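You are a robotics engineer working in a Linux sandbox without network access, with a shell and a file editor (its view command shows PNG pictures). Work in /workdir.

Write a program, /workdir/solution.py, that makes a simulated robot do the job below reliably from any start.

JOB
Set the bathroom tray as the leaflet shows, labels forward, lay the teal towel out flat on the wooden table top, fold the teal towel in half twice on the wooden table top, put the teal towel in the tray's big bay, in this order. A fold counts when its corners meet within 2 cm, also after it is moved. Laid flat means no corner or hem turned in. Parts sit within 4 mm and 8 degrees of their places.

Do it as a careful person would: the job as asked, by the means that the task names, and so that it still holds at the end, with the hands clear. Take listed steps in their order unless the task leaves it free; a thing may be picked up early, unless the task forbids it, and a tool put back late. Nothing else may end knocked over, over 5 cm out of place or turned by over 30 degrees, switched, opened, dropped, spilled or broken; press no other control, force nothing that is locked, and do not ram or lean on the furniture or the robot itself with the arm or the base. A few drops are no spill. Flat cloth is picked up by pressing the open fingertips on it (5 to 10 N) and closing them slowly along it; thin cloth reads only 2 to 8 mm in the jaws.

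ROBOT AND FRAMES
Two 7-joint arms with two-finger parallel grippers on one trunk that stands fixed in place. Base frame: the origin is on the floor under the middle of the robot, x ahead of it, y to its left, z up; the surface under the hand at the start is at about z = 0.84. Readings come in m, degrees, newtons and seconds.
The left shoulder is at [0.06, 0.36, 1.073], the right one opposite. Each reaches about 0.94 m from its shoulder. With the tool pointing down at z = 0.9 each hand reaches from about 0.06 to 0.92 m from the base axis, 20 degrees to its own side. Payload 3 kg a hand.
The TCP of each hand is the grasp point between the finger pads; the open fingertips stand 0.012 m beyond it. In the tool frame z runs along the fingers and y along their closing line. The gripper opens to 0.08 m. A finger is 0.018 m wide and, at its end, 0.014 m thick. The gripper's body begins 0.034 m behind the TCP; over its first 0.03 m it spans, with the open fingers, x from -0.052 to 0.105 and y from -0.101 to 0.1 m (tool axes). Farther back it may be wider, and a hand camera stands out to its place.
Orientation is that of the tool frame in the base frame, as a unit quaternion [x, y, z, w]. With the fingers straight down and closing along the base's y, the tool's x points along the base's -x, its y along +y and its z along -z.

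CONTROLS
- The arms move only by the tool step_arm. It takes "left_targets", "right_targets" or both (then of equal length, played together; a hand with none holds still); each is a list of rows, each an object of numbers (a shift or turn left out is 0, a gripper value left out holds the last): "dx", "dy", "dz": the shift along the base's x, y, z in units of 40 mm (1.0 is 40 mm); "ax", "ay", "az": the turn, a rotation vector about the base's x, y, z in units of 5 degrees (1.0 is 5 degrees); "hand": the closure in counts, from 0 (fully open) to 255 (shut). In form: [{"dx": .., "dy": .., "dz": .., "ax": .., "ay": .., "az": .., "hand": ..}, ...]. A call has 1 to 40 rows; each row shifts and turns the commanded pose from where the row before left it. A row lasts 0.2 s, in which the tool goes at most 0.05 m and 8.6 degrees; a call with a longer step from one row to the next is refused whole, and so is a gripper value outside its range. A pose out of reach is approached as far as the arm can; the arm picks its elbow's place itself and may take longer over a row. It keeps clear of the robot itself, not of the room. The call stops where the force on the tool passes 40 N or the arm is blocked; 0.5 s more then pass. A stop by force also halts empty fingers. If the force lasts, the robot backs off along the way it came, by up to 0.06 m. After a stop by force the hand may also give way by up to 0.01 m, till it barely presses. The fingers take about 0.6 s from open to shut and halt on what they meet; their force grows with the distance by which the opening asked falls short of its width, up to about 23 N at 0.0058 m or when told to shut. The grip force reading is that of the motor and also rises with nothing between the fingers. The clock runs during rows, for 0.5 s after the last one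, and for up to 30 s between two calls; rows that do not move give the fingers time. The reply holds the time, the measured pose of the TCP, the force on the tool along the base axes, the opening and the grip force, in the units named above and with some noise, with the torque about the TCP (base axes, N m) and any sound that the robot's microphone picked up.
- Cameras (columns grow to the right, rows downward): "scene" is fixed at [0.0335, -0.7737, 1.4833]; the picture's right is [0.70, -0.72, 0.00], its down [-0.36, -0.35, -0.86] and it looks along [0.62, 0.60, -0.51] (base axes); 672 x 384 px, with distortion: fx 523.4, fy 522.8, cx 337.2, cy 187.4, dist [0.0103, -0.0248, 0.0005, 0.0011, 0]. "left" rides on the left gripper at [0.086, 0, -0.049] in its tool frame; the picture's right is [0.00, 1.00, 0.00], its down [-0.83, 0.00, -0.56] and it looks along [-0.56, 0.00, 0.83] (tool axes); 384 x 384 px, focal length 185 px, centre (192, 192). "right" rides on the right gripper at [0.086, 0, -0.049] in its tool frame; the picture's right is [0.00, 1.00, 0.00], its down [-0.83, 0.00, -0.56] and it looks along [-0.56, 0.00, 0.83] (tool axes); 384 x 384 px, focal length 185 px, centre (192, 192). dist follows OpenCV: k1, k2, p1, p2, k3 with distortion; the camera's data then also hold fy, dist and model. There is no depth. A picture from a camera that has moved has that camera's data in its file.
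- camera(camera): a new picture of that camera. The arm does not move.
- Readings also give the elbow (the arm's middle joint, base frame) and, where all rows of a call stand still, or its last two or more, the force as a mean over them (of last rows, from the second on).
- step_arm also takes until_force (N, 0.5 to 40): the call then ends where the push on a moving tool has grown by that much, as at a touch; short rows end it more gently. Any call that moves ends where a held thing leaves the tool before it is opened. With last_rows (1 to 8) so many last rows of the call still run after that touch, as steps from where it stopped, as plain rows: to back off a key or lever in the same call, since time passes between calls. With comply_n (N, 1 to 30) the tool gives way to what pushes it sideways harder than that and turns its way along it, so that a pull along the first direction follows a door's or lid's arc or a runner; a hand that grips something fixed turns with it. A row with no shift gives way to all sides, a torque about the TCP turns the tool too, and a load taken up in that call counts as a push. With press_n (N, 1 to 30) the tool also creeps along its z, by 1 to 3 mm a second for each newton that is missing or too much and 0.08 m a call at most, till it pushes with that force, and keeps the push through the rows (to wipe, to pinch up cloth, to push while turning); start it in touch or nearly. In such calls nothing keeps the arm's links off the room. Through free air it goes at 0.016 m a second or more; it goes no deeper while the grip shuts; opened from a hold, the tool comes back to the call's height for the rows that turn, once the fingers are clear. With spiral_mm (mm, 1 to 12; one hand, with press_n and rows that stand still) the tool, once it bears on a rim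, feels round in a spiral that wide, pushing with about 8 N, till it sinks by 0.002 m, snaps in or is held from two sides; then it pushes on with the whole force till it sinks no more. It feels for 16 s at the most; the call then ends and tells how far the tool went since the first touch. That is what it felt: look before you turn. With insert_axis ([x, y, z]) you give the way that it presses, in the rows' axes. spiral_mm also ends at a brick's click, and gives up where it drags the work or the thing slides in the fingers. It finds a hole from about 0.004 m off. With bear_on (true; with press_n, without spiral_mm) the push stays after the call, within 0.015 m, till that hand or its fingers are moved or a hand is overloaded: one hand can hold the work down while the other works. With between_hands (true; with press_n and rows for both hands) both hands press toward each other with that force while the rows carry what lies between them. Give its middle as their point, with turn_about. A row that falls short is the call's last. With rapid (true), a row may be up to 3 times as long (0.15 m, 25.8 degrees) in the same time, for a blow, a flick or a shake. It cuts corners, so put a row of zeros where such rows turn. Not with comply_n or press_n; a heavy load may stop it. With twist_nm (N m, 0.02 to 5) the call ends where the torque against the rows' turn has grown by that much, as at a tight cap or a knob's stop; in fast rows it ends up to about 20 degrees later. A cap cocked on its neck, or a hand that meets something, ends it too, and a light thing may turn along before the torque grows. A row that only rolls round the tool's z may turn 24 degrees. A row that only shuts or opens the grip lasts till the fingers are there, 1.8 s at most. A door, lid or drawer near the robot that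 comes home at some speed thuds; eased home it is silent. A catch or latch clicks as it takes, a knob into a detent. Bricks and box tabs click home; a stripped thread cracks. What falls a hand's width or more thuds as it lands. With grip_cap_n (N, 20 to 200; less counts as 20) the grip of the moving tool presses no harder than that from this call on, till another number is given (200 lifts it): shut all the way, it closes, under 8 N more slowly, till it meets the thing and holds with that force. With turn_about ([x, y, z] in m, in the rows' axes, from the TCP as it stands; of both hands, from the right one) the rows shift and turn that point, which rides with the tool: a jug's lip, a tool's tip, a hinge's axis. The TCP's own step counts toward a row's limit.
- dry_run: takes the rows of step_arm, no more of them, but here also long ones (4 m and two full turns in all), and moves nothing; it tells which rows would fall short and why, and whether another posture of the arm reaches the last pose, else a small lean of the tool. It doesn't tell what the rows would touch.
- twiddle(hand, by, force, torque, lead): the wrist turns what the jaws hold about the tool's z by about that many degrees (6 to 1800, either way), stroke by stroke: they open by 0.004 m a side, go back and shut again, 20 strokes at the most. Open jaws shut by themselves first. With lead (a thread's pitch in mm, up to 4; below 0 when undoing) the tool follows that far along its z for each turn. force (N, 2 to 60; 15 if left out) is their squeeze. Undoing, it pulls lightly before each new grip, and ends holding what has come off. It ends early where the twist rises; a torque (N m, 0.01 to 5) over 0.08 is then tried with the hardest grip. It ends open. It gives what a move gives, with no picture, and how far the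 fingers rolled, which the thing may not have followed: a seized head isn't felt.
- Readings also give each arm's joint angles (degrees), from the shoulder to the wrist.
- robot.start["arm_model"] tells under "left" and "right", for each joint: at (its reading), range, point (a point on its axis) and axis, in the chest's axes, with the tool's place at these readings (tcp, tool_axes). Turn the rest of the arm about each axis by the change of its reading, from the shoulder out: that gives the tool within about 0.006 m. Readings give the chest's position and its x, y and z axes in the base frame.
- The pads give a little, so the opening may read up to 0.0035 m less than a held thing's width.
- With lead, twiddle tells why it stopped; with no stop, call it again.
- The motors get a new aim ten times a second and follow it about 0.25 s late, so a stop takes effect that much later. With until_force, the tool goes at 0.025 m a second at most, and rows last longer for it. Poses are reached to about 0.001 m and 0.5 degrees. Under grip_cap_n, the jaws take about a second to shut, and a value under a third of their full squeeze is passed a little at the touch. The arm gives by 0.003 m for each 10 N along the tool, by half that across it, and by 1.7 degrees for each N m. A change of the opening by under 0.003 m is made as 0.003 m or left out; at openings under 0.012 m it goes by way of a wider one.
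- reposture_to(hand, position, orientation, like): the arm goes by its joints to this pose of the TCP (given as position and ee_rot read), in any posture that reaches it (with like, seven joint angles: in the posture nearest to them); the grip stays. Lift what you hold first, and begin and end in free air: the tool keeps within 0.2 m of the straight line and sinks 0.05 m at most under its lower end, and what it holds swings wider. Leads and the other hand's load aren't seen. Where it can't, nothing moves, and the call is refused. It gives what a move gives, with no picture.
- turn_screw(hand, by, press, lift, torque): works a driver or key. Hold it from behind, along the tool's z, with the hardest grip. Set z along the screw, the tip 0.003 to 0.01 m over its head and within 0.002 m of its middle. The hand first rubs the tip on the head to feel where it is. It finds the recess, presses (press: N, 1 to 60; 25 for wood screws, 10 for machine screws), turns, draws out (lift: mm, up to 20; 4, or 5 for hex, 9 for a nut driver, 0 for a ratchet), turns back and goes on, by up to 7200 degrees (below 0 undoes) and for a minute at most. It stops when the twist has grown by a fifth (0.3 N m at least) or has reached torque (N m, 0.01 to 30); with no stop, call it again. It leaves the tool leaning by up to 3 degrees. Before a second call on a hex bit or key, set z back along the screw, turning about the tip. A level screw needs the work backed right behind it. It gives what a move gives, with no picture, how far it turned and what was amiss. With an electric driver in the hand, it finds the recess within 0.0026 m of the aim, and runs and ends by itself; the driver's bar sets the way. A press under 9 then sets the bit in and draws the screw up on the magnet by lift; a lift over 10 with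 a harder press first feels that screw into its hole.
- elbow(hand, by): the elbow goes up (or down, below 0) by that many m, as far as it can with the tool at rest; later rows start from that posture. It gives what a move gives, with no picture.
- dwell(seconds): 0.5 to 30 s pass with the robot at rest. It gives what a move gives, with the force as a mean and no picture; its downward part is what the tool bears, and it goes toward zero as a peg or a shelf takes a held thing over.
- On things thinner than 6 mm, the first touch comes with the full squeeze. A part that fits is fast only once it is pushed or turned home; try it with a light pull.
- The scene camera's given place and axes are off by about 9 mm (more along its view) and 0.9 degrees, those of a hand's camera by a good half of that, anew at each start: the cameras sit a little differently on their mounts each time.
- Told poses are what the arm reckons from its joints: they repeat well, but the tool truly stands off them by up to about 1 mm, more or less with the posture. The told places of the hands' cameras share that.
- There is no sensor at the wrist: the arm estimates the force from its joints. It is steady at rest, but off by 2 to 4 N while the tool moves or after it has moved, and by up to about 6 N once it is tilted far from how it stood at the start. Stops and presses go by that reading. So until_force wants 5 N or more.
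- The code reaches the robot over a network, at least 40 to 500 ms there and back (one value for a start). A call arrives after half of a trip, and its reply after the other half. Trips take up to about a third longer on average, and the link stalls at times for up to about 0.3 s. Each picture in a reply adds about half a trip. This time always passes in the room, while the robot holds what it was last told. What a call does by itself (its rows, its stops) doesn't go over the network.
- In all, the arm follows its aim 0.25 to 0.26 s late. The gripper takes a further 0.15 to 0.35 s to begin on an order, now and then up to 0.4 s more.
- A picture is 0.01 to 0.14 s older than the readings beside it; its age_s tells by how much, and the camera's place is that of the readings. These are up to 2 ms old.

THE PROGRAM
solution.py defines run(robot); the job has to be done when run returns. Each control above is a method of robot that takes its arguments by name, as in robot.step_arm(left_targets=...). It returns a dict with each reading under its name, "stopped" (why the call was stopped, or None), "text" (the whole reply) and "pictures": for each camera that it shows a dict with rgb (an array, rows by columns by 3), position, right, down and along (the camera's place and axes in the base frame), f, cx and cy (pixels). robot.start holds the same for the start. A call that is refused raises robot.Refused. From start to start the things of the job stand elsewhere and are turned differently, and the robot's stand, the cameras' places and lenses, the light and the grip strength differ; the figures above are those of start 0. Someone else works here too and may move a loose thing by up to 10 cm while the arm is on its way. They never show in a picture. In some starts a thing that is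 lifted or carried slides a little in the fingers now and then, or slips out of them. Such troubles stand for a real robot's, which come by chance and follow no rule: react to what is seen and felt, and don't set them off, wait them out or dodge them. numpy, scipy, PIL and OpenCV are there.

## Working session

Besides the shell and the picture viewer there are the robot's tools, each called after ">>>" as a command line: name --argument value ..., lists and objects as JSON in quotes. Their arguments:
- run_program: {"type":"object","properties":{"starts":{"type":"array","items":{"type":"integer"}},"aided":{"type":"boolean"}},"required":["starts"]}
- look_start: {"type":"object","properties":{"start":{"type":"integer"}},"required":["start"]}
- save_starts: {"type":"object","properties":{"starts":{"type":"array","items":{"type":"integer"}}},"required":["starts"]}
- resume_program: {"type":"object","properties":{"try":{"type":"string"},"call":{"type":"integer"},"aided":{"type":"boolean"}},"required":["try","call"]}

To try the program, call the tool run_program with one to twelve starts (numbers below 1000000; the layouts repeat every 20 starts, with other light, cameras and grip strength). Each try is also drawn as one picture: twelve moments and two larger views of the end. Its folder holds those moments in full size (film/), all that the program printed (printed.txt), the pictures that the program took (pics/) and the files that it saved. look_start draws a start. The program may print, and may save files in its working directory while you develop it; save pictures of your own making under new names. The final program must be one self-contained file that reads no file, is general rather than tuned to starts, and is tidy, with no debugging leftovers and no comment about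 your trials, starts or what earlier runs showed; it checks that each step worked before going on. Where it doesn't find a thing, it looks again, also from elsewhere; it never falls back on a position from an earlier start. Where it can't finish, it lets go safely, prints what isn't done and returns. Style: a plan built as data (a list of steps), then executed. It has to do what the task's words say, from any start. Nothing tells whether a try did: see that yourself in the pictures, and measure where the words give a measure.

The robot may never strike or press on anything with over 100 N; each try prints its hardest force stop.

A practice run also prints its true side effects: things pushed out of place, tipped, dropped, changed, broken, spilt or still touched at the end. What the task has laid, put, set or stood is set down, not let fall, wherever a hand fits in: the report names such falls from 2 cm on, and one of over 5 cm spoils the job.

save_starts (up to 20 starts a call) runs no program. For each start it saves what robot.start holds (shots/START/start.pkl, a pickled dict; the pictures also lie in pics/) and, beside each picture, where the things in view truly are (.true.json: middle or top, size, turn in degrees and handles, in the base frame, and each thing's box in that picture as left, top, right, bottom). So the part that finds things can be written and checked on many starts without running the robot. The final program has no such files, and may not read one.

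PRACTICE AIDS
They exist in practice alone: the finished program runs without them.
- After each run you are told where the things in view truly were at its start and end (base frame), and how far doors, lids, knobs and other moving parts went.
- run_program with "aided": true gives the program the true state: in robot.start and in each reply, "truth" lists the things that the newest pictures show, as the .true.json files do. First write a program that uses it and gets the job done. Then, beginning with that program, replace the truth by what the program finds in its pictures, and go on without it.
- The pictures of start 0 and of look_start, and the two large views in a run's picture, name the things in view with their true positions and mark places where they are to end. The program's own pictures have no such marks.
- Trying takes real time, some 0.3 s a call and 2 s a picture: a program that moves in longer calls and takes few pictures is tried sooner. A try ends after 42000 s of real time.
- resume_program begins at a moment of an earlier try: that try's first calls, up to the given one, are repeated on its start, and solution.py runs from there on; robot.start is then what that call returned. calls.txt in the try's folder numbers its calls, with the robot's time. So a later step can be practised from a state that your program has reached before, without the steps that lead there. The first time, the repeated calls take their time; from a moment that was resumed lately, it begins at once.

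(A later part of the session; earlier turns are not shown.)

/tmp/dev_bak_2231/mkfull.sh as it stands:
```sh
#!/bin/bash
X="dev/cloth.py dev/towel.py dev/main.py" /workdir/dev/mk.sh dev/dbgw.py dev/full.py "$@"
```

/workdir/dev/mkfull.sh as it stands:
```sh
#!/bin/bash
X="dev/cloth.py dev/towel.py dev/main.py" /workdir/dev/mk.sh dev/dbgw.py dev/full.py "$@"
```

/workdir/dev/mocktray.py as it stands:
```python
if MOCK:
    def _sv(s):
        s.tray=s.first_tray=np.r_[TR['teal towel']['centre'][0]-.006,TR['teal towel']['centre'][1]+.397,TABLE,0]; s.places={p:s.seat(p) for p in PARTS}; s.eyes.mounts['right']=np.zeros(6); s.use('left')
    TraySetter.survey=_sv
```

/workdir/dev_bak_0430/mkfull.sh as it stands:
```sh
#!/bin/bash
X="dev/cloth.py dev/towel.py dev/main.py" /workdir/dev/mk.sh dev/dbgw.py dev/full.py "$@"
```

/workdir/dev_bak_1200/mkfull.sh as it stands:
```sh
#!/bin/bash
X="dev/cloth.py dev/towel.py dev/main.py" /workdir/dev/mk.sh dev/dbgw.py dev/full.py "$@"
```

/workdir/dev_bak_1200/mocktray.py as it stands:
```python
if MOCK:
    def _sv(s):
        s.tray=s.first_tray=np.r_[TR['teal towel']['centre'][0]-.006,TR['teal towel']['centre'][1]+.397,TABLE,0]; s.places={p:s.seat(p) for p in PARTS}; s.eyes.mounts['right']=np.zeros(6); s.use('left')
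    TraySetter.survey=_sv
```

```bash
cd /workdir; cat dev/towel.py
```

```text
# The towel when it lies flat, folded once, folded twice and in the bay.
FLAT = Shape(TOWEL_LENGTH, TOWEL_WIDTH, 0.004, 0.022)
STRIP = Shape(0.413, 0.144, 0.011, 0.019)
PACKET = Shape(0.203, 0.146, 0.016, 0.017)
STOWED = Shape(0.204, 0.145, 0.02, 0.026)
SHOULDER_ROOM = 0.28
# The inner layer gains on the outer one in the second fold, so the first fold leaves it this much short.
LAYER_LEAD = 0.009
# The ways of the hands: how far along, and how high over the table.
DRAG_ARC = ((0.04, 0.395), (0.13, 0.375), (0.20, 0.335), (0.28, 0.27), (0.33, 0.21))
LAY_ARC = ((-0.036, 0.3), (-0.036, 0.225), (0.055, 0.222), (0.125, 0.2), (0.195, 0.155), (0.25, 0.09), (0.28, 0.027))
# The same, by shares of the whole way.
FIRST_FOLD_ARC = ((0.1, 0.06), (0.45, 0.135), (0.6, 0.13), (0.9, 0.06), (1.0, 0.03))
SECOND_FOLD_ARC = ((0.08, 0.06), (0.42, 0.17), (0.6, 0.165), (0.9, 0.08), (1.0, 0.045))
# The ways with the folded towel: how far toward its fold, and how high.
LIFT_ARC = ((0.01, 0.06), (0.03, 0.1), (0.1, 0.18), (0.13, 0.26))
STOW_ARC = ((0.22, 0.25), (0.22, 0.18), (0.15, 0.16), (0.1, 0.11), (0.06, 0.055), (0.04, 0.034), (0.0, 0.032))
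# It is drawn this far past the bay's middle, and swings this far in behind the hand.
STOW_LEAD, STOW_SWING = 0.008, 0.01


@dataclass(frozen=True)
class Bite:
    """How the fingers take so many layers of the towel at a hem."""
    depth: float  # of the inner finger from the hem
    gap: float  # of the outer finger from the hem
    step: float  # how much higher the inner finger stands
    skim: int  # for how many eighths of its stroke the outer finger stays down on the table
    press: float
    thinnest: float  # the least opening at which they hold all the layers


ONE_LAYER = Bite(0.038, 0.012, 0.0, 0, 8.0, 0.0022)
TWO_LAYERS = Bite(0.047, 0.007, 0.007, 4, 11.0, 0.0068)
FOUR_LAYERS = Bite(0.07, 0.004, 0.0178, 3, 18.0, 0.0118)


@dataclass
class Pinch:
    """Where the open fingers are pressed on the cloth, which may lie higher by the doubt. A ploughing pinch keeps its inner finger still."""
    pose: np.ndarray
    opening: float
    plough: np.ndarray = None
    bite: Bite = ONE_LAYER
    doubt: float = 0.0

    def rows(self):
        """The rows in which the fingers come to bear and shut, with the lower one skimming the table till it has reached the cloth."""
        steps = 4 if self.plough is None else 8
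        stroke, slope, rows = self.opening / steps, abs(tool_axes(self.pose)[2, 1]), [{}] * (1 + round(self.doubt / 0.002))
        for k in range(1, steps + 1):
            shift = np.array([0.0, 0.0, -slope / 2]) if self.plough is None else self.plough / 2 - (0.0, 0.0, slope * (k <= self.bite.skim))
            rows.append(Arms.row(self.pose, shifted(self.pose, *(shift * stroke))) | {"hand": counts(self.opening - k * stroke)})
        return [*rows, {}, {}]


@dataclass
class Grasp:
    """How both hands take the towel: their pinches and the corners by which these are aimed."""
    pinches: dict
    tips: dict
    twist: float = 0.0  # of the left hand against the line between the tips
    short: bool = False  # whether that line is a short hem


def on_table(p, opening):
    """The pose at which the open fingertips stand about this place, the lower one just over the table."""
    across, closing, along = tool_axes(p).T
    depth = FINGERTIP * abs(along[2]) + 0.009 * abs(across[2]) + (opening / 2 + 0.01) * abs(closing[2])
    return shifted(p, *(-FINGERTIP * along[:2]), TABLE + 0.0032 + depth - p[2])


def corner_pinch(hand, corner, sense, yaw, lean=0.0):
    """A pinch across the hem that runs ahead of the corner (sense 1) or behind it (-1), at about this yaw."""
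    along = corner.ahead if sense > 0 else corner.behind
    narrow = np.clip(corner.ahead @ corner.behind, 0.0, 0.5)
    xy = corner.xy + (0.026 + 0.02 * narrow) * along + 0.013 * sense * left_of(along)
    p = pose(xy, TABLE + 0.02, yaw + wrap(heading(along) - yaw, 180.0), lean * along)
    for _ in range(12):
        if np.linalg.norm((backed(in_reach(hand, p), 0.207)[:3] - SHOULDER[other_than(hand)])[:2]) < SHOULDER_ROOM:
            p[4:] -= along * np.sign(along[0])
    return Pinch(on_table(in_reach(hand, p), 0.047), 0.047)


def top_pinch(hand, xy, yaw):
    """A pinch with both fingers on the cloth, which takes only its top layer."""
    return Pinch(on_table(in_reach(hand, pose(xy, TABLE + 0.02, yaw)), 0.04), 0.04, doubt=0.02)


def hem_pinch(hand, hem, inward, yaw, bite):
    """A pinch with one finger on the table outside the hem and the other on top of the layers."""
    opening = bite.depth + bite.gap
    tilt = math.degrees(math.asin(bite.step / (opening + 0.014)))
    p = on_table(in_reach(hand, pose(hem + inward * (bite.depth - bite.gap) / 2, TABLE + 0.02, yaw, inward * tilt)), opening)
    closing = tool_axes(p)[:, 1]
    return Pinch(p, opening, closing * np.sign(closing[:2] @ inward), bite)


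def hem_grasp(left, right, sense, short):
    """The grasp on the corners of a hem. The left hand pinches across the long hem, which it holds to the end, if it can do so upright."""
    direction, twist = heading(right.xy - left.xy), 90.0 * short
    pinches = {"left": corner_pinch("left", left, -sense if short else sense, direction + twist),
               "right": corner_pinch("right", right, -sense, direction + 180.0, 18.0 * short)}
    if short and abs(tool_axes(pinches["left"].pose)[2, 1]) > 0.1:
        pinches["left"], twist = corner_pinch("left", left, sense, direction, 18.0), 0.0
    return Grasp(pinches, {"left": left.xy, "right": right.xy}, twist, short)


def top_grasp(cloth, left, right):
    """The grasp on the top layer just inside any two tips."""
    direction = heading(right.xy - left.xy)
    return Grasp({"left": top_pinch("left", cloth.spot_near(left.xy), direction),
                  "right": top_pinch("right", cloth.spot_near(right.xy), direction + 180.0)}, {})


def arc(hand, start, end, shape):
    """Poses from one to the other at the heights of the shape."""
    return [in_reach(hand, pose(p, TABLE + z, p[3], p[4:])) for p, z in ((start + (end - start) * t, z) for t, z in shape)]


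class TowelFolder:
    """Lays the towel out beside the tray, with its long side across the robot, folds it and puts it in the bay."""

    def __init__(self, arms, eyes, setter):
        self.arms, self.eyes, self.setter = arms, eyes, setter
        self.front = None
        self.view = None
        self.twists = {}
        self.misses = self.tows = 0

    # Seeing

    @property
    def side(self):
        """The y of the tray's side that faces the towel."""
        return placed(solid((TRAY_OUTLINE, 0.0)), self.setter.tray)[:, 1].min()

    def cloth(self, shape=FLAT):
        """The towel in the newest view from above, taken to be as high as this shape."""
        x = self.setter.tray[0]
        return Cloth(self.view, Chart((x - 0.3, self.side - 0.75), (x + 0.28, self.side + 0.22), 0.0015), TABLE + shape.height)

    def look(self, over=None):
        """Clears the hands and looks down on the towel, from other places too till all of it is in sight."""
        x, self.view = self.setter.tray[0], None
        over = np.array([x + 0.06, self.side - 0.24]) if over is None else over
        for _ in range(3):
            self.rise()
            at = (min(over[0] + 0.044, x + 0.17), over[1])
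            self.arms.travel({"left": REST["left"], "right": in_reach("right", pose(at, 1.16, 0.0, LOOK_DOWN))}, opening=0.08, rest=1)
            self.view = self.eyes.look("right")
            cloth = self.cloth()
            if cloth.is_whole:
                break
            over = np.array([cloth.outline[:, 0].max() - 0.07, cloth.middle[1]])
        if self.front is None:
            self.front = cloth.table_front()

    def close_look(self, hand, xy, radius):
        return Cloth(self.eyes.look(hand), Chart(xy - radius - 0.06, xy + radius + 0.06, 0.001), TABLE + FLAT.height)

    def is_over_table(self, xy):
        return self.front + 0.008 < xy[0] < self.front + 0.35 and xy[1] < self.side - 0.015

    def tips(self, shape):
        """The towel's corners: near left, near right, far right and far left."""
        return np.array([corner.xy for corner in self.cloth(shape).quad()])

    def lies(self, shape):
        return self.view is not None and self.cloth(shape).has_shape(shape) and all(map(self.is_over_table, self.tips(shape)))

    def lies_flat(self):
        """Whether the towel lies flat, and where the hands can get at its corners to fold it."""
        if not self.lies(FLAT):
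            return False
        near_left, near_right, _, far_left = self.tips(FLAT)
        return (np.linalg.norm(far_left - SHOULDER["left"][:2]) < 0.94 and far_left[1] < self.side - 0.025
                and abs(heading(near_right - near_left) + 90.0) < 20.0)

    def lies_stowed(self):
        if self.view is None:
            return False
        bay, cloth = placed(solid((BAY_OUTLINE, 0.0)), self.setter.tray)[:, :2], self.cloth(STOWED)
        return cloth.has_shape(STOWED) and min(depth_inside(bay, xy) for xy in cloth.outline) > -0.009

    def off_tray(self, pinch):
        """The pose of the pinch, shifted if its fingers would graze the tray's side."""
        across, closing, _ = np.abs(tool_axes(pinch.pose)[1])
        over = pinch.pose[1] + closing * (pinch.opening / 2 + 0.024) + across * 0.011 - self.side
        return shifted(pinch.pose, dy=-over) if 0.0 < over < 0.02 else pinch.pose

    def has_room(self, hand, pinch):
        """Whether the hand can get to this pinch without meeting the table, the tray or the leaflet behind the towel."""
        p, table = self.off_tray(pinch), block((self.front + 0.5, self.side, TABLE - 0.1, 0.0), (1.0, 2.0, 0.1))
        leaflet = block((self.front + 0.53, self.side - 0.385, TABLE, 0.0), (0.2, 0.44, 0.11))
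        return (p[0] > self.front + 0.015 and np.linalg.norm(p[4:]) < 36.0 and reachable(hand, p) and pose_clearance(p, HAND_BODY, [table]) > 0.003
                and pose_clearance(p, hand_points(pinch.opening), [leaflet, *self.setter.blocks()]) > 0.002)

    # Handling

    def rise(self, hands=HANDS):
        low = {hand: self.arms.pose(hand) for hand in hands if self.arms.pose(hand)[2] < 0.99}
        if low:
            self.arms.move({hand: in_reach(hand, shifted(p, max(0.3 - p[0], 0.0), 0.0, 1.02 - p[2])) for hand, p in low.items()})

    def hover(self, pinches):
        """Brings the open hands over their pinches."""
        ways = {hand: [in_reach(hand, shifted(pinch.pose, dz=z)) for z in (0.17, 0.06)] for hand, pinch in pinches.items()}
        self.arms.travel(ways, opening=next(iter(pinches.values())).opening, rest=1)
        for hand, way in ways.items():
            self.arms.check(hand, way[-1])

    def aim(self, pinches, tips):
        """Hovers, and shifts each pinch by as much as its corner turns out to lie elsewhere."""
        self.hover(pinches)
        for hand, tip in tips.items():
            pinches[hand].pose[:2] += self.close_look(hand, tip, 0.015).tip_offset(tip)

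    def take_end(self, tip, hem, inward, bite):
        """The right hand pinches all layers of the folded towel near this tip, with one finger just outside the outermost."""
        pinch = hem_pinch("right", hem, inward, wrap(heading(inward) + 90.0, 180.0), bite)
        self.hover({"right": pinch})
        cloth = self.close_look("right", hem, 0.04)
        cloth.tip_offset(tip)
        shift = inward * cloth.hem_offset(hem, inward)
        pinch.pose[:2] += shift
        self.pinch({"right": pinch})
        return hem + shift

    def pinch(self, pinches):
        """Presses the fingertips on the cloth and closes them slowly."""
        bite = next(iter(pinches.values())).bite
        starts = {hand: backed(self.off_tray(pinch), pinch.doubt) for hand, pinch in pinches.items()}
        self.arms.move({hand: [shifted(start, dz=0.025), start] for hand, start in starts.items()}, step=0.025)
        try:
            self.arms.play({hand: pinch.rows() for hand, pinch in pinches.items()}, press_n=bite.press)
        except Setback:
            # A pleat that slips between the closing fingers ends the call early.
            self.arms.grip(pinches, (0.0, 0.0))
        self.check_held(pinches, bite.thinnest)

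    def check_held(self, hands, thinnest):
        for hand in hands:
            if not thinnest <= self.arms.width(hand) <= 0.03:
                raise Setback(f"the {hand} hand does not hold the towel as it should")

    def carry(self, ways, bite=ONE_LAYER, step=0.03):
        """Moves the hands with the towel, which thins a little in the fingers as it hangs."""
        for _ in range(3):
            self.arms.move(ways, step=step)
            self.check_held(ways, 0.8 * bite.thinnest)
            misses = np.max([[self.arms.miss(hand, p)[0] for p in way] for hand, way in ways.items()], 0)
            if misses[-1] <= 0.015:
                return
            for hand in ways:
                self.arms.call("elbow", hand=hand, by=0.1)
            ways = {hand: way[np.argmin(misses):] for hand, way in ways.items()}
        raise Setback("the hands fell short with the towel")

    def release(self, goals, opening):
        """Opens the hands on their way to these poses, so that they stroke the cloth toward its hem and not back from it."""
        ways = {hand: np.linspace(self.arms.pose(hand), goal, 7) for hand, goal in goals.items()}
        self.arms.grip(goals, max(*map(self.arms.width, goals), 0.006) + 0.006)
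        self.arms.play({hand: [Arms.row(a, b) | {"hand": counts(opening * share)} for a, b, share in zip(way, way[1:], (0.5, 0.7, 0.9, 1, 1, 1))]
                        for hand, way in ways.items()})

    def span(self, xy, z, direction, length, inward=0.0, back=0.0):
        """The poses in which the hands hold a hem that runs from the left one, at xy, in this direction."""
        along = towards(direction)
        return tuple(in_reach(hand, pose(xy + along * length * (hand == "right"), z, direction + self.twists[hand],
                                         SIDE[hand] * inward * along - (back, 0.0))) for hand in HANDS)

    def carry_hem(self, spans, step=0.03):
        self.carry(dict(zip(HANDS, zip(*spans))), step=step)

    def hem_in_hand(self):
        """The direction and the distance from the left hand to the right one."""
        reach = (self.arms.pose("right") - self.arms.pose("left"))[:2]
        return heading(reach), np.linalg.norm(reach)

    # Laying flat

    def grasps(self, by_hems):
        """The grasps that the hands have room for: those on hems first, if they are wanted, then those on any two tips far apart."""
        cloth = self.cloth()
        is_open = cloth.area > 0.7 * TOWEL_LENGTH * TOWEL_WIDTH
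        pairs = [(flaw, *order) for flaw, first, second in cloth.tip_pairs() for order in ((first, second, 1), (second, first, -1))
                 if self.is_over_table(first.xy) and self.is_over_table(second.xy)]
        hems, others = [], []
        for flaw, left, right, sense in pairs:
            direction, chord = heading(right.xy - left.xy), np.linalg.norm(right.xy - left.xy)
            short = chord < TOWEL_WIDTH + 0.025
            if by_hems and flaw < 3.9 and chord > 0.235 and -140.0 < direction < 10.0 and (short or is_open):
                hems.append(hem_grasp(left, right, sense, short))
            if chord > 0.29 and abs(direction + 90.0) < 45.0:
                others.append((flaw / 2 + abs(chord - 0.405) / 0.02, len(others), top_grasp(cloth, left, right)))
        return (grasp for grasp in (*hems, *(other[-1] for other in sorted(others))) if all(map(self.has_room, HANDS, grasp.pinches.values())))

    def take(self, grasp):
        for hand in HANDS:
            self.arms.straighten(hand, ELBOW_OUT)
        self.twists = {"left": grasp.twist, "right": 180.0}
        self.aim(grasp.pinches, grasp.tips)
        self.pinch(grasp.pinches)

    def take_corner(self, expected):
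        """The right hand looks for a corner near this place and pinches it, while the left one keeps its hold; tells at which yaw."""
        for radius in (0.09, 0.11, 0.13):
            try:
                self.arms.travel({"right": pose(expected - (0.0, 0.09), 1.05, 45.0)}, opening=0.08, rest=1)
                corners = self.close_look("right", expected, radius).corners()
                for corner, (sense, yaw) in itertools.product(corners, ((1, 0.0), (-1, 90.0))):
                    pinch = corner_pinch("right", corner, sense, yaw)
                    if np.linalg.norm(corner.xy - expected) < radius and self.has_room("right", pinch):
                        self.aim({"right": pinch}, {"right": corner.xy})
                        self.pinch({"right": pinch})
                        return yaw
            except Setback:
                self.arms.grip(["right"], 0.05)
                self.arms.move({"right": shifted(self.arms.pose("right"), dz=0.06)})
        raise Setback("the towel's far corner could not be taken")

    def drag_open(self):
        """With a short hem in the hands: draws the towel out toward the robot and gives the right hand its far left corner."""
        gathered = 0.022 * (self.twists["left"] != 0.0)
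        y = self.side - 0.08 - gathered
        far = min(self.front + 0.36, SHOULDER["left"][0] + math.sqrt(0.88 ** 2 - (y - SHOULDER["left"][1]) ** 2))
        length = TOWEL_WIDTH - 0.057 - gathered / 3

        def at(back, z, direction=-88.0):
            return self.span(np.array([far - back, y]), TABLE + z, direction, length, 15.0)

        direction, held = self.hem_in_hand()
        lifted = self.span(self.arms.pose("left")[:2] + 0.03 * left_of(towards(direction)), 1.0, direction, held, 18.0)
        self.carry_hem([lifted, at(0.12, 0.44, -75.0), at(0.03, 0.44, -85.0)], step=0.04)
        self.carry_hem([at(0.0, 0.43)], step=0.008)
        backs, heights = np.transpose(DRAG_ARC)
        last = far - max(self.front + 0.03, 0.315)
        brush = [at(back, np.interp(back, backs, heights)) for back in (*backs[backs < last - 0.01], last)]
        self.carry_hem([*brush, at(last, 0.05)])
        self.arms.grip(["right"], 0.05)
        self.arms.move({"left": pose((max(far - 0.41, 0.2), y + 0.02), TABLE + 0.025, self.arms.pose("left")[3], (0.0, -15.0)),
                        "right": shifted(self.arms.pose("right"), 0.02, -0.02, 0.06)})
        self.twists = {"left": self.twists["left"] - 90.0, "right": self.take_corner(np.array([far - 0.09, y + 0.03 + gathered]))}

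    def hang_and_lay(self):
        """With a long hem in the hands: hangs the towel over the table's front, draws the hem taut and lays it away."""
        left, right = self.arms.pose("left"), self.arms.pose("right")
        direction, held = self.hem_in_hand()
        hang = np.array([self.front + 0.008, self.side - 0.058])

        def at(x, z, length):
            return self.span(hang + (x, 0.0), TABLE + z, -90.0, length, back=max(0.343 - hang[0] - x, 0.0) * 320)

        if direction > -45.0:
            yaw, ahead = self.twists["right"], shifted(left, max(0.28 - left[0], 0.0), 0.0, 0.02)
            lift = [(left, pose(right[:2] - (0.0, 0.03), 0.98, yaw - 10.0)), (ahead, pose(ahead[:2] + min(held, 0.28) * towards(-45.0), 1.05, yaw - 45.0))]
        else:
            lift = [self.span(np.array([max(left[0] - 0.03, 0.35), left[1]]), 1.0, max(direction, -90.0), min(held, 0.33))]
        turning = self.span(np.array([max(hang[0], 0.36), hang[1]]), 1.18, -70.0, min(held, 0.29))
        self.carry_hem([*lift, turning, at(0.0, 0.34, min(held, 0.30))], step=0.045)
        self.arms.touch({"right": at(0.0, 0.34, 0.38)[1]}, 7, step=0.01)
        length = self.hem_in_hand()[1] - 0.008
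        self.carry_hem([at(x, z, length) for x, z in LAY_ARC])
        beyond = {hand: in_reach(hand, shifted(self.arms.pose(hand), 0.04, SIDE[hand] * 0.01)) for hand in HANDS}
        self.release({hand: shifted(on_table(p, 0.04), dz=0.004) for hand, p in beyond.items()}, 0.04)

    def tow(self):
        """Where no two tips can be taken: draws the towel along the table by one, so that it falls open another way."""
        cloth = self.cloth()
        tips = sorted((corner.xy for corner in cloth.corners()), key=lambda xy: xy[1] - xy[0] / 2)
        spots = [cloth.spot_near((np.clip(x, self.front + 0.04, self.front + 0.32), y)) for x, y in (*tips, cloth.middle)]
        pinches = [pinch for xy in spots if self.has_room("right", pinch := top_pinch("right", xy, 90.0))]
        if not pinches:
            raise Setback("the towel lies where it cannot be taken")
        pinch, self.tows = {"right": pinches[self.tows % len(pinches)]}, self.tows + 1
        self.hover(pinch)
        self.pinch(pinch)
        self.trail("right")

    def trail(self, hand):
        """Lifts the tip that the hand holds, trails the towel across the table from it and lets go."""
        here = self.arms.pose(hand)
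        ends = [(0.16, 0.03), (0.14, 0.46)] if hand == "right" else [(0.3, 0.22), (0.05, 0.05)]
        start, end = (pose((self.front + x, self.side - y), 0.0, here[3]) for x, y in ends)
        way = arc(hand, start, end, ((0.0, 0.44), (0.35, 0.36), (0.75, 0.2), (1.0, 0.03)))
        self.arms.move({hand: [shifted(here, max(0.3 - here[0], 0.0), 0.0, 0.03), *way]}, step=0.03)
        self.arms.grip([hand], 0.05)

    def lay_flat(self):
        """Lifts the towel and lays it out till it is flat; after misses in a row it is taken in other ways."""
        for _ in range(6):
            if self.view is None:
                self.look()
            if self.lies_flat():
                self.tows = 0
                return
            grasp = next(self.grasps(by_hems=self.misses % 4 < 2), None) if self.misses % 4 < 3 else None
            self.misses += 1
            if grasp:
                self.take(grasp)
                if grasp.short:
                    self.drag_open()
                self.hang_and_lay()
            else:
                self.tow()
            self.misses = 0
            self.look()

    # Folding

    def fold_once(self):
        """Both hands take the near corners over to the far ones."""
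        near_left, near_right, far_right, far_left = self.tips(FLAT)
        along, far_along = unit(near_right - near_left), unit(far_right - far_left)
        tips = {"left": near_left, "right": near_right}
        pinches = {hand: hem_pinch(hand, tip + SIDE[hand] * 0.05 * along, left_of(along), heading(along) + 180.0 * (hand == "right"), ONE_LAYER)
                   for hand, tip in tips.items()}
        self.aim(pinches, tips)
        self.pinch(pinches)
        middle = (far_left + far_right) / 2 + LAYER_LEAD * far_along - 0.034 * left_of(far_along)
        length, ways = self.hem_in_hand()[1], {}
        for hand in HANDS:
            start = self.arms.pose(hand)
            end = middle - SIDE[hand] * (far_along * length / 2 + LAYER_LEAD / 2 * left_of(far_along))
            ways[hand] = arc(hand, start, pose(end, 0.0, start[3]), FIRST_FOLD_ARC)
        self.carry(ways)
        self.arms.grip(HANDS, 0.05)
        self.look(middle)

    def fold_twice(self):
        """The right hand takes the strip's left end over to its right end."""
        near_left, _, far_right, far_left = self.tips(STRIP)
        along = unit(far_right - far_left)
        self.take_end(far_left, far_left + 0.05 * unit(near_left - far_left), along, TWO_LAYERS)
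        start = self.arms.pose("right")
        end = pose(far_right - 0.0515 * along - 0.047 * left_of(along), 0.0, start[3])
        self.carry({"right": arc("right", start, end, SECOND_FOLD_ARC)}, TWO_LAYERS)
        self.arms.grip(["right"], 0.06)
        # The open fingers pass on over the end, so that it cannot stay rolled back.
        self.arms.move({"right": shifted(self.arms.pose("right"), *(0.07 * along))}, step=0.014)
        self.look(end[:2] - 0.04 * along)

    def stow(self):
        """Lifts the folded towel by its open end and draws it over the tray's rim into the bay, which pulls all its layers taut."""
        near_left, near_right, far_right, far_left = tips = self.tips(PACKET)
        inward, across = unit(near_left + far_left - near_right - far_right), unit(near_right - far_right)
        hems, cloth = [far_right + distance * across for distance in (0.052, 0.06, 0.07)], self.cloth(PACKET)
        hem = next((xy for xy in hems if cloth.is_bare(xy - 0.022 * inward, 0.012)), hems[-1])
        hem = self.take_end(far_right, hem, inward, FOUR_LAYERS)
        start, bay = self.arms.pose("right"), self.setter.on_tray((*BAY_OUTLINE.mean(0), TRAY_FLOOR, 180.0))
        turn = wrap(bay[3] - heading(inward))
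        end = bay[:2] + turned(hem + (FOUR_LAYERS.depth - STOW_LEAD) * inward + STOW_SWING * across - tips.mean(0), turn)
        lift = [pose(start[:2] + back * inward, TABLE + z, start[3]) for back, z in LIFT_ARC]
        lay = [pose(end + back * towards(bay[3]), bay[2] + z, start[3] + turn) for back, z in STOW_ARC]
        self.arms.move({"right": lift[0]}, step=0.03)
        if self.arms.width("right") < FOUR_LAYERS.thinnest:
            self.release({"right": pose(start[:2] - 0.036 * inward, TABLE + 0.038, start[3])}, 0.05)
            raise Setback("a layer slipped from the fingers")
        self.carry({"right": lift[1:] + lay[:1]}, FOUR_LAYERS)
        self.carry({"right": lay[1:]}, FOUR_LAYERS, step=0.015)
        self.release({"right": shifted(lay[-1], *(-0.036 * towards(bay[3])))}, 0.05)
        self.look(bay[:2])

    def let_go(self):
        """After a setback: sets down on the table what the hands still hold of the towel, and looks at it."""
        holding = [hand for hand in HANDS if 0.0015 < self.arms.width(hand) < 0.025]
        if any(self.arms.pose(hand)[2] > TABLE + 0.07 or self.arms.pose(hand)[0] < self.front for hand in holding):
            hand, other = holding[-1], other_than(holding[-1])
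            self.arms.grip([other], 0.05)
            self.rise([other])
            self.setter.go(other, REST[other], 0.05)
            self.trail(hand)
        self.arms.grip(HANDS, 0.06)
        self.look()
```

```bash
cd /workdir; cat dev/core.py dev/main.py
```

```text
import itertools
import math
from dataclasses import dataclass
from functools import partial
from typing import Callable

import cv2
import numpy as np
from scipy import ndimage, optimize
from scipy.sparse import csgraph
from scipy.spatial.transform import Rotation

HANDS = ("left", "right")
SHOULDER = {"left": np.array([0.06, 0.36, 1.073]), "right": np.array([0.06, -0.36, 1.073])}
SIDE = {"left": 1.0, "right": -1.0}
TOOL_DOWN = np.diag([-1.0, 1.0, -1.0])
TABLE = 0.84
FINGERTIP = 0.012
WRIST_REACH = 0.705
ELBOW_UP = [-26.0, -45.0, 0.0, 142.0, 0.0, 83.0, -36.0]
ELBOW_OUT = [25.0, -57.0, -35.0, 141.0, -27.0, 92.0, -6.0]


class Setback(Exception):
    """A step did not work out; it may be tried again."""


def other_than(hand):
    return HANDS[hand == "left"]


def unit(v):
    v = np.asarray(v, float)
    return v / max(np.linalg.norm(v), 1e-12)


def heading(v):
    return math.degrees(math.atan2(v[1], v[0]))


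def towards(degrees):
    return np.array([math.cos(math.radians(degrees)), math.sin(math.radians(degrees))])


def left_of(v):
    return np.array([-v[1], v[0]])


def wrap(angle, period=360.0):
    return (angle + period / 2) % period - period / 2


def turned(v, degrees):
    """The plane vector or vectors v, turned about the origin."""
    c, s = towards(degrees)
    return np.asarray(v, float) @ np.array([[c, s], [-s, c]])


def pose(xy, z, yaw, lean=(0.0, 0.0)):
    """A tool pose: the TCP, the way its camera faces, and the way and degrees its fingers lean."""
    return np.array([xy[0], xy[1], z, yaw, lean[0], lean[1]], float)


def shifted(p, dx=0.0, dy=0.0, dz=0.0):
    return p + np.array([dx, dy, dz, 0, 0, 0])


def leaning(lean):
    """The turn that swings the lower end of an upright thing this way, by so many degrees."""
    return Rotation.from_rotvec([lean[1], -lean[0], 0.0], degrees=True).as_matrix()


def tool_axes(p):
    return leaning(p[4:]) @ Rotation.from_euler("z", p[3], degrees=True).as_matrix() @ TOOL_DOWN


def pose_of(place, axes, about):
    """The pose of a tool with these axes, with its yaw within half a turn of the given one."""
    lean = unit(axes[:2, 2]) * math.degrees(math.acos(np.clip(-axes[2, 2], -1, 1)))
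    return pose(place, place[2], about + wrap(heading(leaning(-lean) @ -axes[:, 0]) - about), lean)


def bearing(hand, xy):
    return heading(np.asarray(xy[:2]) - SHOULDER[hand][:2])


def wrist_angles(hand, p):
    """About what the last two joints read at this pose with the elbow up: the wrist's bend, and its turn (-209 to 119)."""
    axes = tool_axes(p)
    along, centre = axes[:, 2], p[:3] - 0.207 * axes[:, 2] - SHOULDER[hand]
    forearm, outward = np.r_[unit(centre[:2]), 0.0], np.zeros(3)
    for _ in range(5):
        outward = unit(outward + unit(forearm - forearm @ along * along))
        wrist = centre - 0.088 * outward
        span = np.linalg.norm(wrist)
        slope = math.asin(wrist[2] / span) - math.acos(min((span ** 2 + 0.0476) / (0.7856 * span), 1.0)) - 0.2116
        forearm = np.r_[unit(wrist[:2]) * math.cos(slope), math.sin(slope)]
    upright = SIDE[hand] * (p[3] - bearing(hand, p))
    turn = SIDE[hand] * heading(-outward @ axes)
    return math.degrees(math.acos(forearm @ along)), upright + wrap(turn - upright)


def easy_yaw(hand, xy, yaw, period=360.0):
    """The equivalent of the yaw that is nearest to the middle of the wrist's range."""
    middle = bearing(hand, xy) - 45.0 * SIDE[hand]
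    return middle + wrap(yaw - middle, period)


def wrist_distance(hand, p):
    along = tool_axes(p)[:, 2]
    v = p[:3] - 0.207 * along - SHOULDER[hand]
    axial = v @ along
    return math.hypot(math.sqrt(max(v @ v - axial * axial, 0.0)) - 0.088, axial)


def in_reach(hand, p):
    """The pose, leaning away from the shoulder as far as is needed to reach it."""
    p = p.copy()
    for _ in range(70):
        if wrist_distance(hand, p) <= WRIST_REACH:
            break
        p[4:] += towards(bearing(hand, p))
    return p


def counts(opening):
    return float(np.clip(255.0 * (1.0 - opening / 0.08), 0.0, 255.0))


class Arms:
    """Moves the two arms along straight lines between poses and keeps the newest readings."""

    def __init__(self, robot):
        self.robot = robot
        self.now = robot.start

    def call(self, control, **arguments):
        try:
            reply = getattr(self.robot, control)(**arguments)
        except self.robot.Refused as refusal:
            raise Setback(f"{control} was refused: {refusal}") from refusal
        if "left_position" in reply:
            self.now = reply
        return reply

    def axes(self, hand):
        return Rotation.from_quat(self.now[hand + "_ee_rot"]).as_matrix()

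    def pose(self, hand):
        place = self.now[hand + "_position"]
        return pose_of(place, self.axes(hand), bearing(hand, place) + SIDE[hand] * self.now[hand + "_joint angles"][6])

    def width(self, hand):
        return self.now[hand + "_width"]

    def push(self, hand):
        return self.now[hand + "_ft_force"][2]

    def move(self, paths, step=0.045, turn=8.0, opening=None, rest=0, **options):
        """Takes each hand through its list of poses; the hands pass their poses together."""
        paths = {h: [self.pose(h)] + list(np.atleast_2d(path)) for h, path in paths.items()}
        rows = {h: [] for h in paths}
        for leg in range(1, len(next(iter(paths.values())))):
            spans = [path[leg] - path[leg - 1] for path in paths.values()]
            need = max(max(np.linalg.norm(s[:3]) / step, np.linalg.norm(s[3:]) / turn) for s in spans)
            for hand, path in paths.items():
                stops = np.linspace(path[leg - 1], path[leg], max(1, math.ceil(need - 1e-6)) + 1)
                rows[hand] += [self.row(a, b) for a, b in zip(stops, stops[1:])]
        for hand_rows in rows.values():
            hand_rows += [{} for _ in range(rest)]
            if opening is not None:
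                hand_rows[0]["hand"] = counts(opening)
        if step > 0.05 or turn > 8.3:
            options["rapid"] = True
        return self.play(rows, **options)

    def travel(self, paths, **options):
        """A brisk move through free air."""
        return self.move(paths, step=0.08, turn=20.0, **options)

    @staticmethod
    def row(a, b):
        turn = Rotation.from_matrix(tool_axes(b) @ tool_axes(a).T).as_rotvec(degrees=True)
        values = np.r_[(b[:3] - a[:3]) / 0.04, turn / 5.0]
        return {key: float(v) for key, v in zip(("dx", "dy", "dz", "ax", "ay", "az"), values)}

    def play(self, rows, **options):
        for first in range(0, len(next(iter(rows.values()))), 40):
            reply = self.call("step_arm", **{h + "_targets": r[first:first + 40] for h, r in rows.items()}, **options)
            if reply["stopped"]:
                if "left the tool" in reply["stopped"] or "until_force" not in options:
                    raise Setback(reply["stopped"])
                break
        return reply

    def touch(self, paths, force, step=0.004):
        """Moves slowly till the push on the hand has grown by the force; tells whether it did."""
        return bool(self.move(paths, step=step, until_force=force)["stopped"])

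    def straighten(self, hand, posture):
        """With the hand in free air, brings its arm near to this posture where the elbow has wandered."""
        if abs(self.now[hand + "_joint angles"][0] - posture[0]) > 25.0:
            self.call("reposture_to", hand=hand, position=list(self.now[hand + "_position"]),
                      orientation=list(self.now[hand + "_ee_rot"]), like=posture)

    def grip(self, hands, openings, **options):
        """Takes the fingers through these openings with the arms at rest."""
        return self.play({h: [{"hand": counts(o)} for o in np.atleast_1d(openings)] for h in hands}, **options)

    def miss(self, hand, goal):
        """How far the hand stands from the pose: in m and in degrees."""
        turn = Rotation.from_matrix(tool_axes(goal) @ self.axes(hand).T).magnitude()
        return np.linalg.norm(self.pose(hand)[:3] - goal[:3]), math.degrees(turn)

    def check(self, hand, goal):
        distance, angle = self.miss(hand, goal)
        if distance > 0.008 or angle > 4.0:
            raise Setback(f"the {hand} hand fell short of its goal")


LEAFLET_ORDER = (ORANGE, GREEN, PINK, DISH, SOAP, MUG, COVER)


@dataclass
class Step:
    """A step of the job: how it is done, whether its result holds, and how the hands come free after a setback."""
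    name: str
    do: Callable
    holds: Callable
    recover: Callable
    tries: int


def make_plan(setter, folder):
    return [
        Step("find the tray and its parts", setter.survey, setter.knows_all, setter.let_go, 4),
        *(Step(f"set the {part.name}", partial(setter.set, part), partial(setter.is_seated, part), setter.recover, 5) for part in LEAFLET_ORDER),
        Step("check the tray", partial(setter.check, LEAFLET_ORDER), lambda: setter.checked, setter.recover, 4),
        Step("lay the towel flat", folder.lay_flat, folder.lies_flat, folder.let_go, 8),
        Step("fold the towel once", folder.fold_once, partial(folder.lies, STRIP), folder.let_go, 5),
        Step("fold the towel again", folder.fold_twice, partial(folder.lies, PACKET), folder.let_go, 5),
        Step("put the towel in the bay", folder.stow, folder.lies_stowed, folder.let_go, 5),
    ]


def execute(plan):
    """Does the steps in order and returns those that are left undone.

    After a setback it goes on from the last step whose result still holds."""
    index, shaken = 0, False
    while index < len(plan):
        try:
            if shaken:
                plan[index].recover()
                index, shaken = next((k + 1 for k in range(index, -1, -1) if plan[k].holds()), 0), False
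                continue
            plan[index].do()
            if not plan[index].holds():
                raise Setback("it did not come out right")
            print(f"done: {plan[index].name}")
            index += 1
        except Setback as setback:
            print(f"setback: {plan[index].name}: {setback}")
            plan[index].tries -= 1
            shaken = True
            if plan[index].tries <= 0:
                break
    return plan[index:]


def run(robot):
    arms = Arms(robot)
    eyes = Eyes(arms)
    setter = TraySetter(arms, eyes)
    undone = execute(make_plan(setter, TowelFolder(arms, eyes, setter)))
    for finish in (*(step.recover for step in undone[:1]), setter.park):
        try:
            finish()
        except Setback as setback:
            print(f"setback while clearing the hands: {setback}")
    print("not done: " + ", ".join(step.name for step in undone) if undone else "the job is done")
```

```bash
cd /workdir; dev/mkfull.sh dev/mocktray.py; timeout 550 python3 dev/mock.py 716 2>&1 | tail -8 | cut -c1-220
```

```text
2202 solution.py
mock ok, sim time 100
```

```bash
cd /workdir; dev/mkfull.sh
```

```text
2198 solution.py
```

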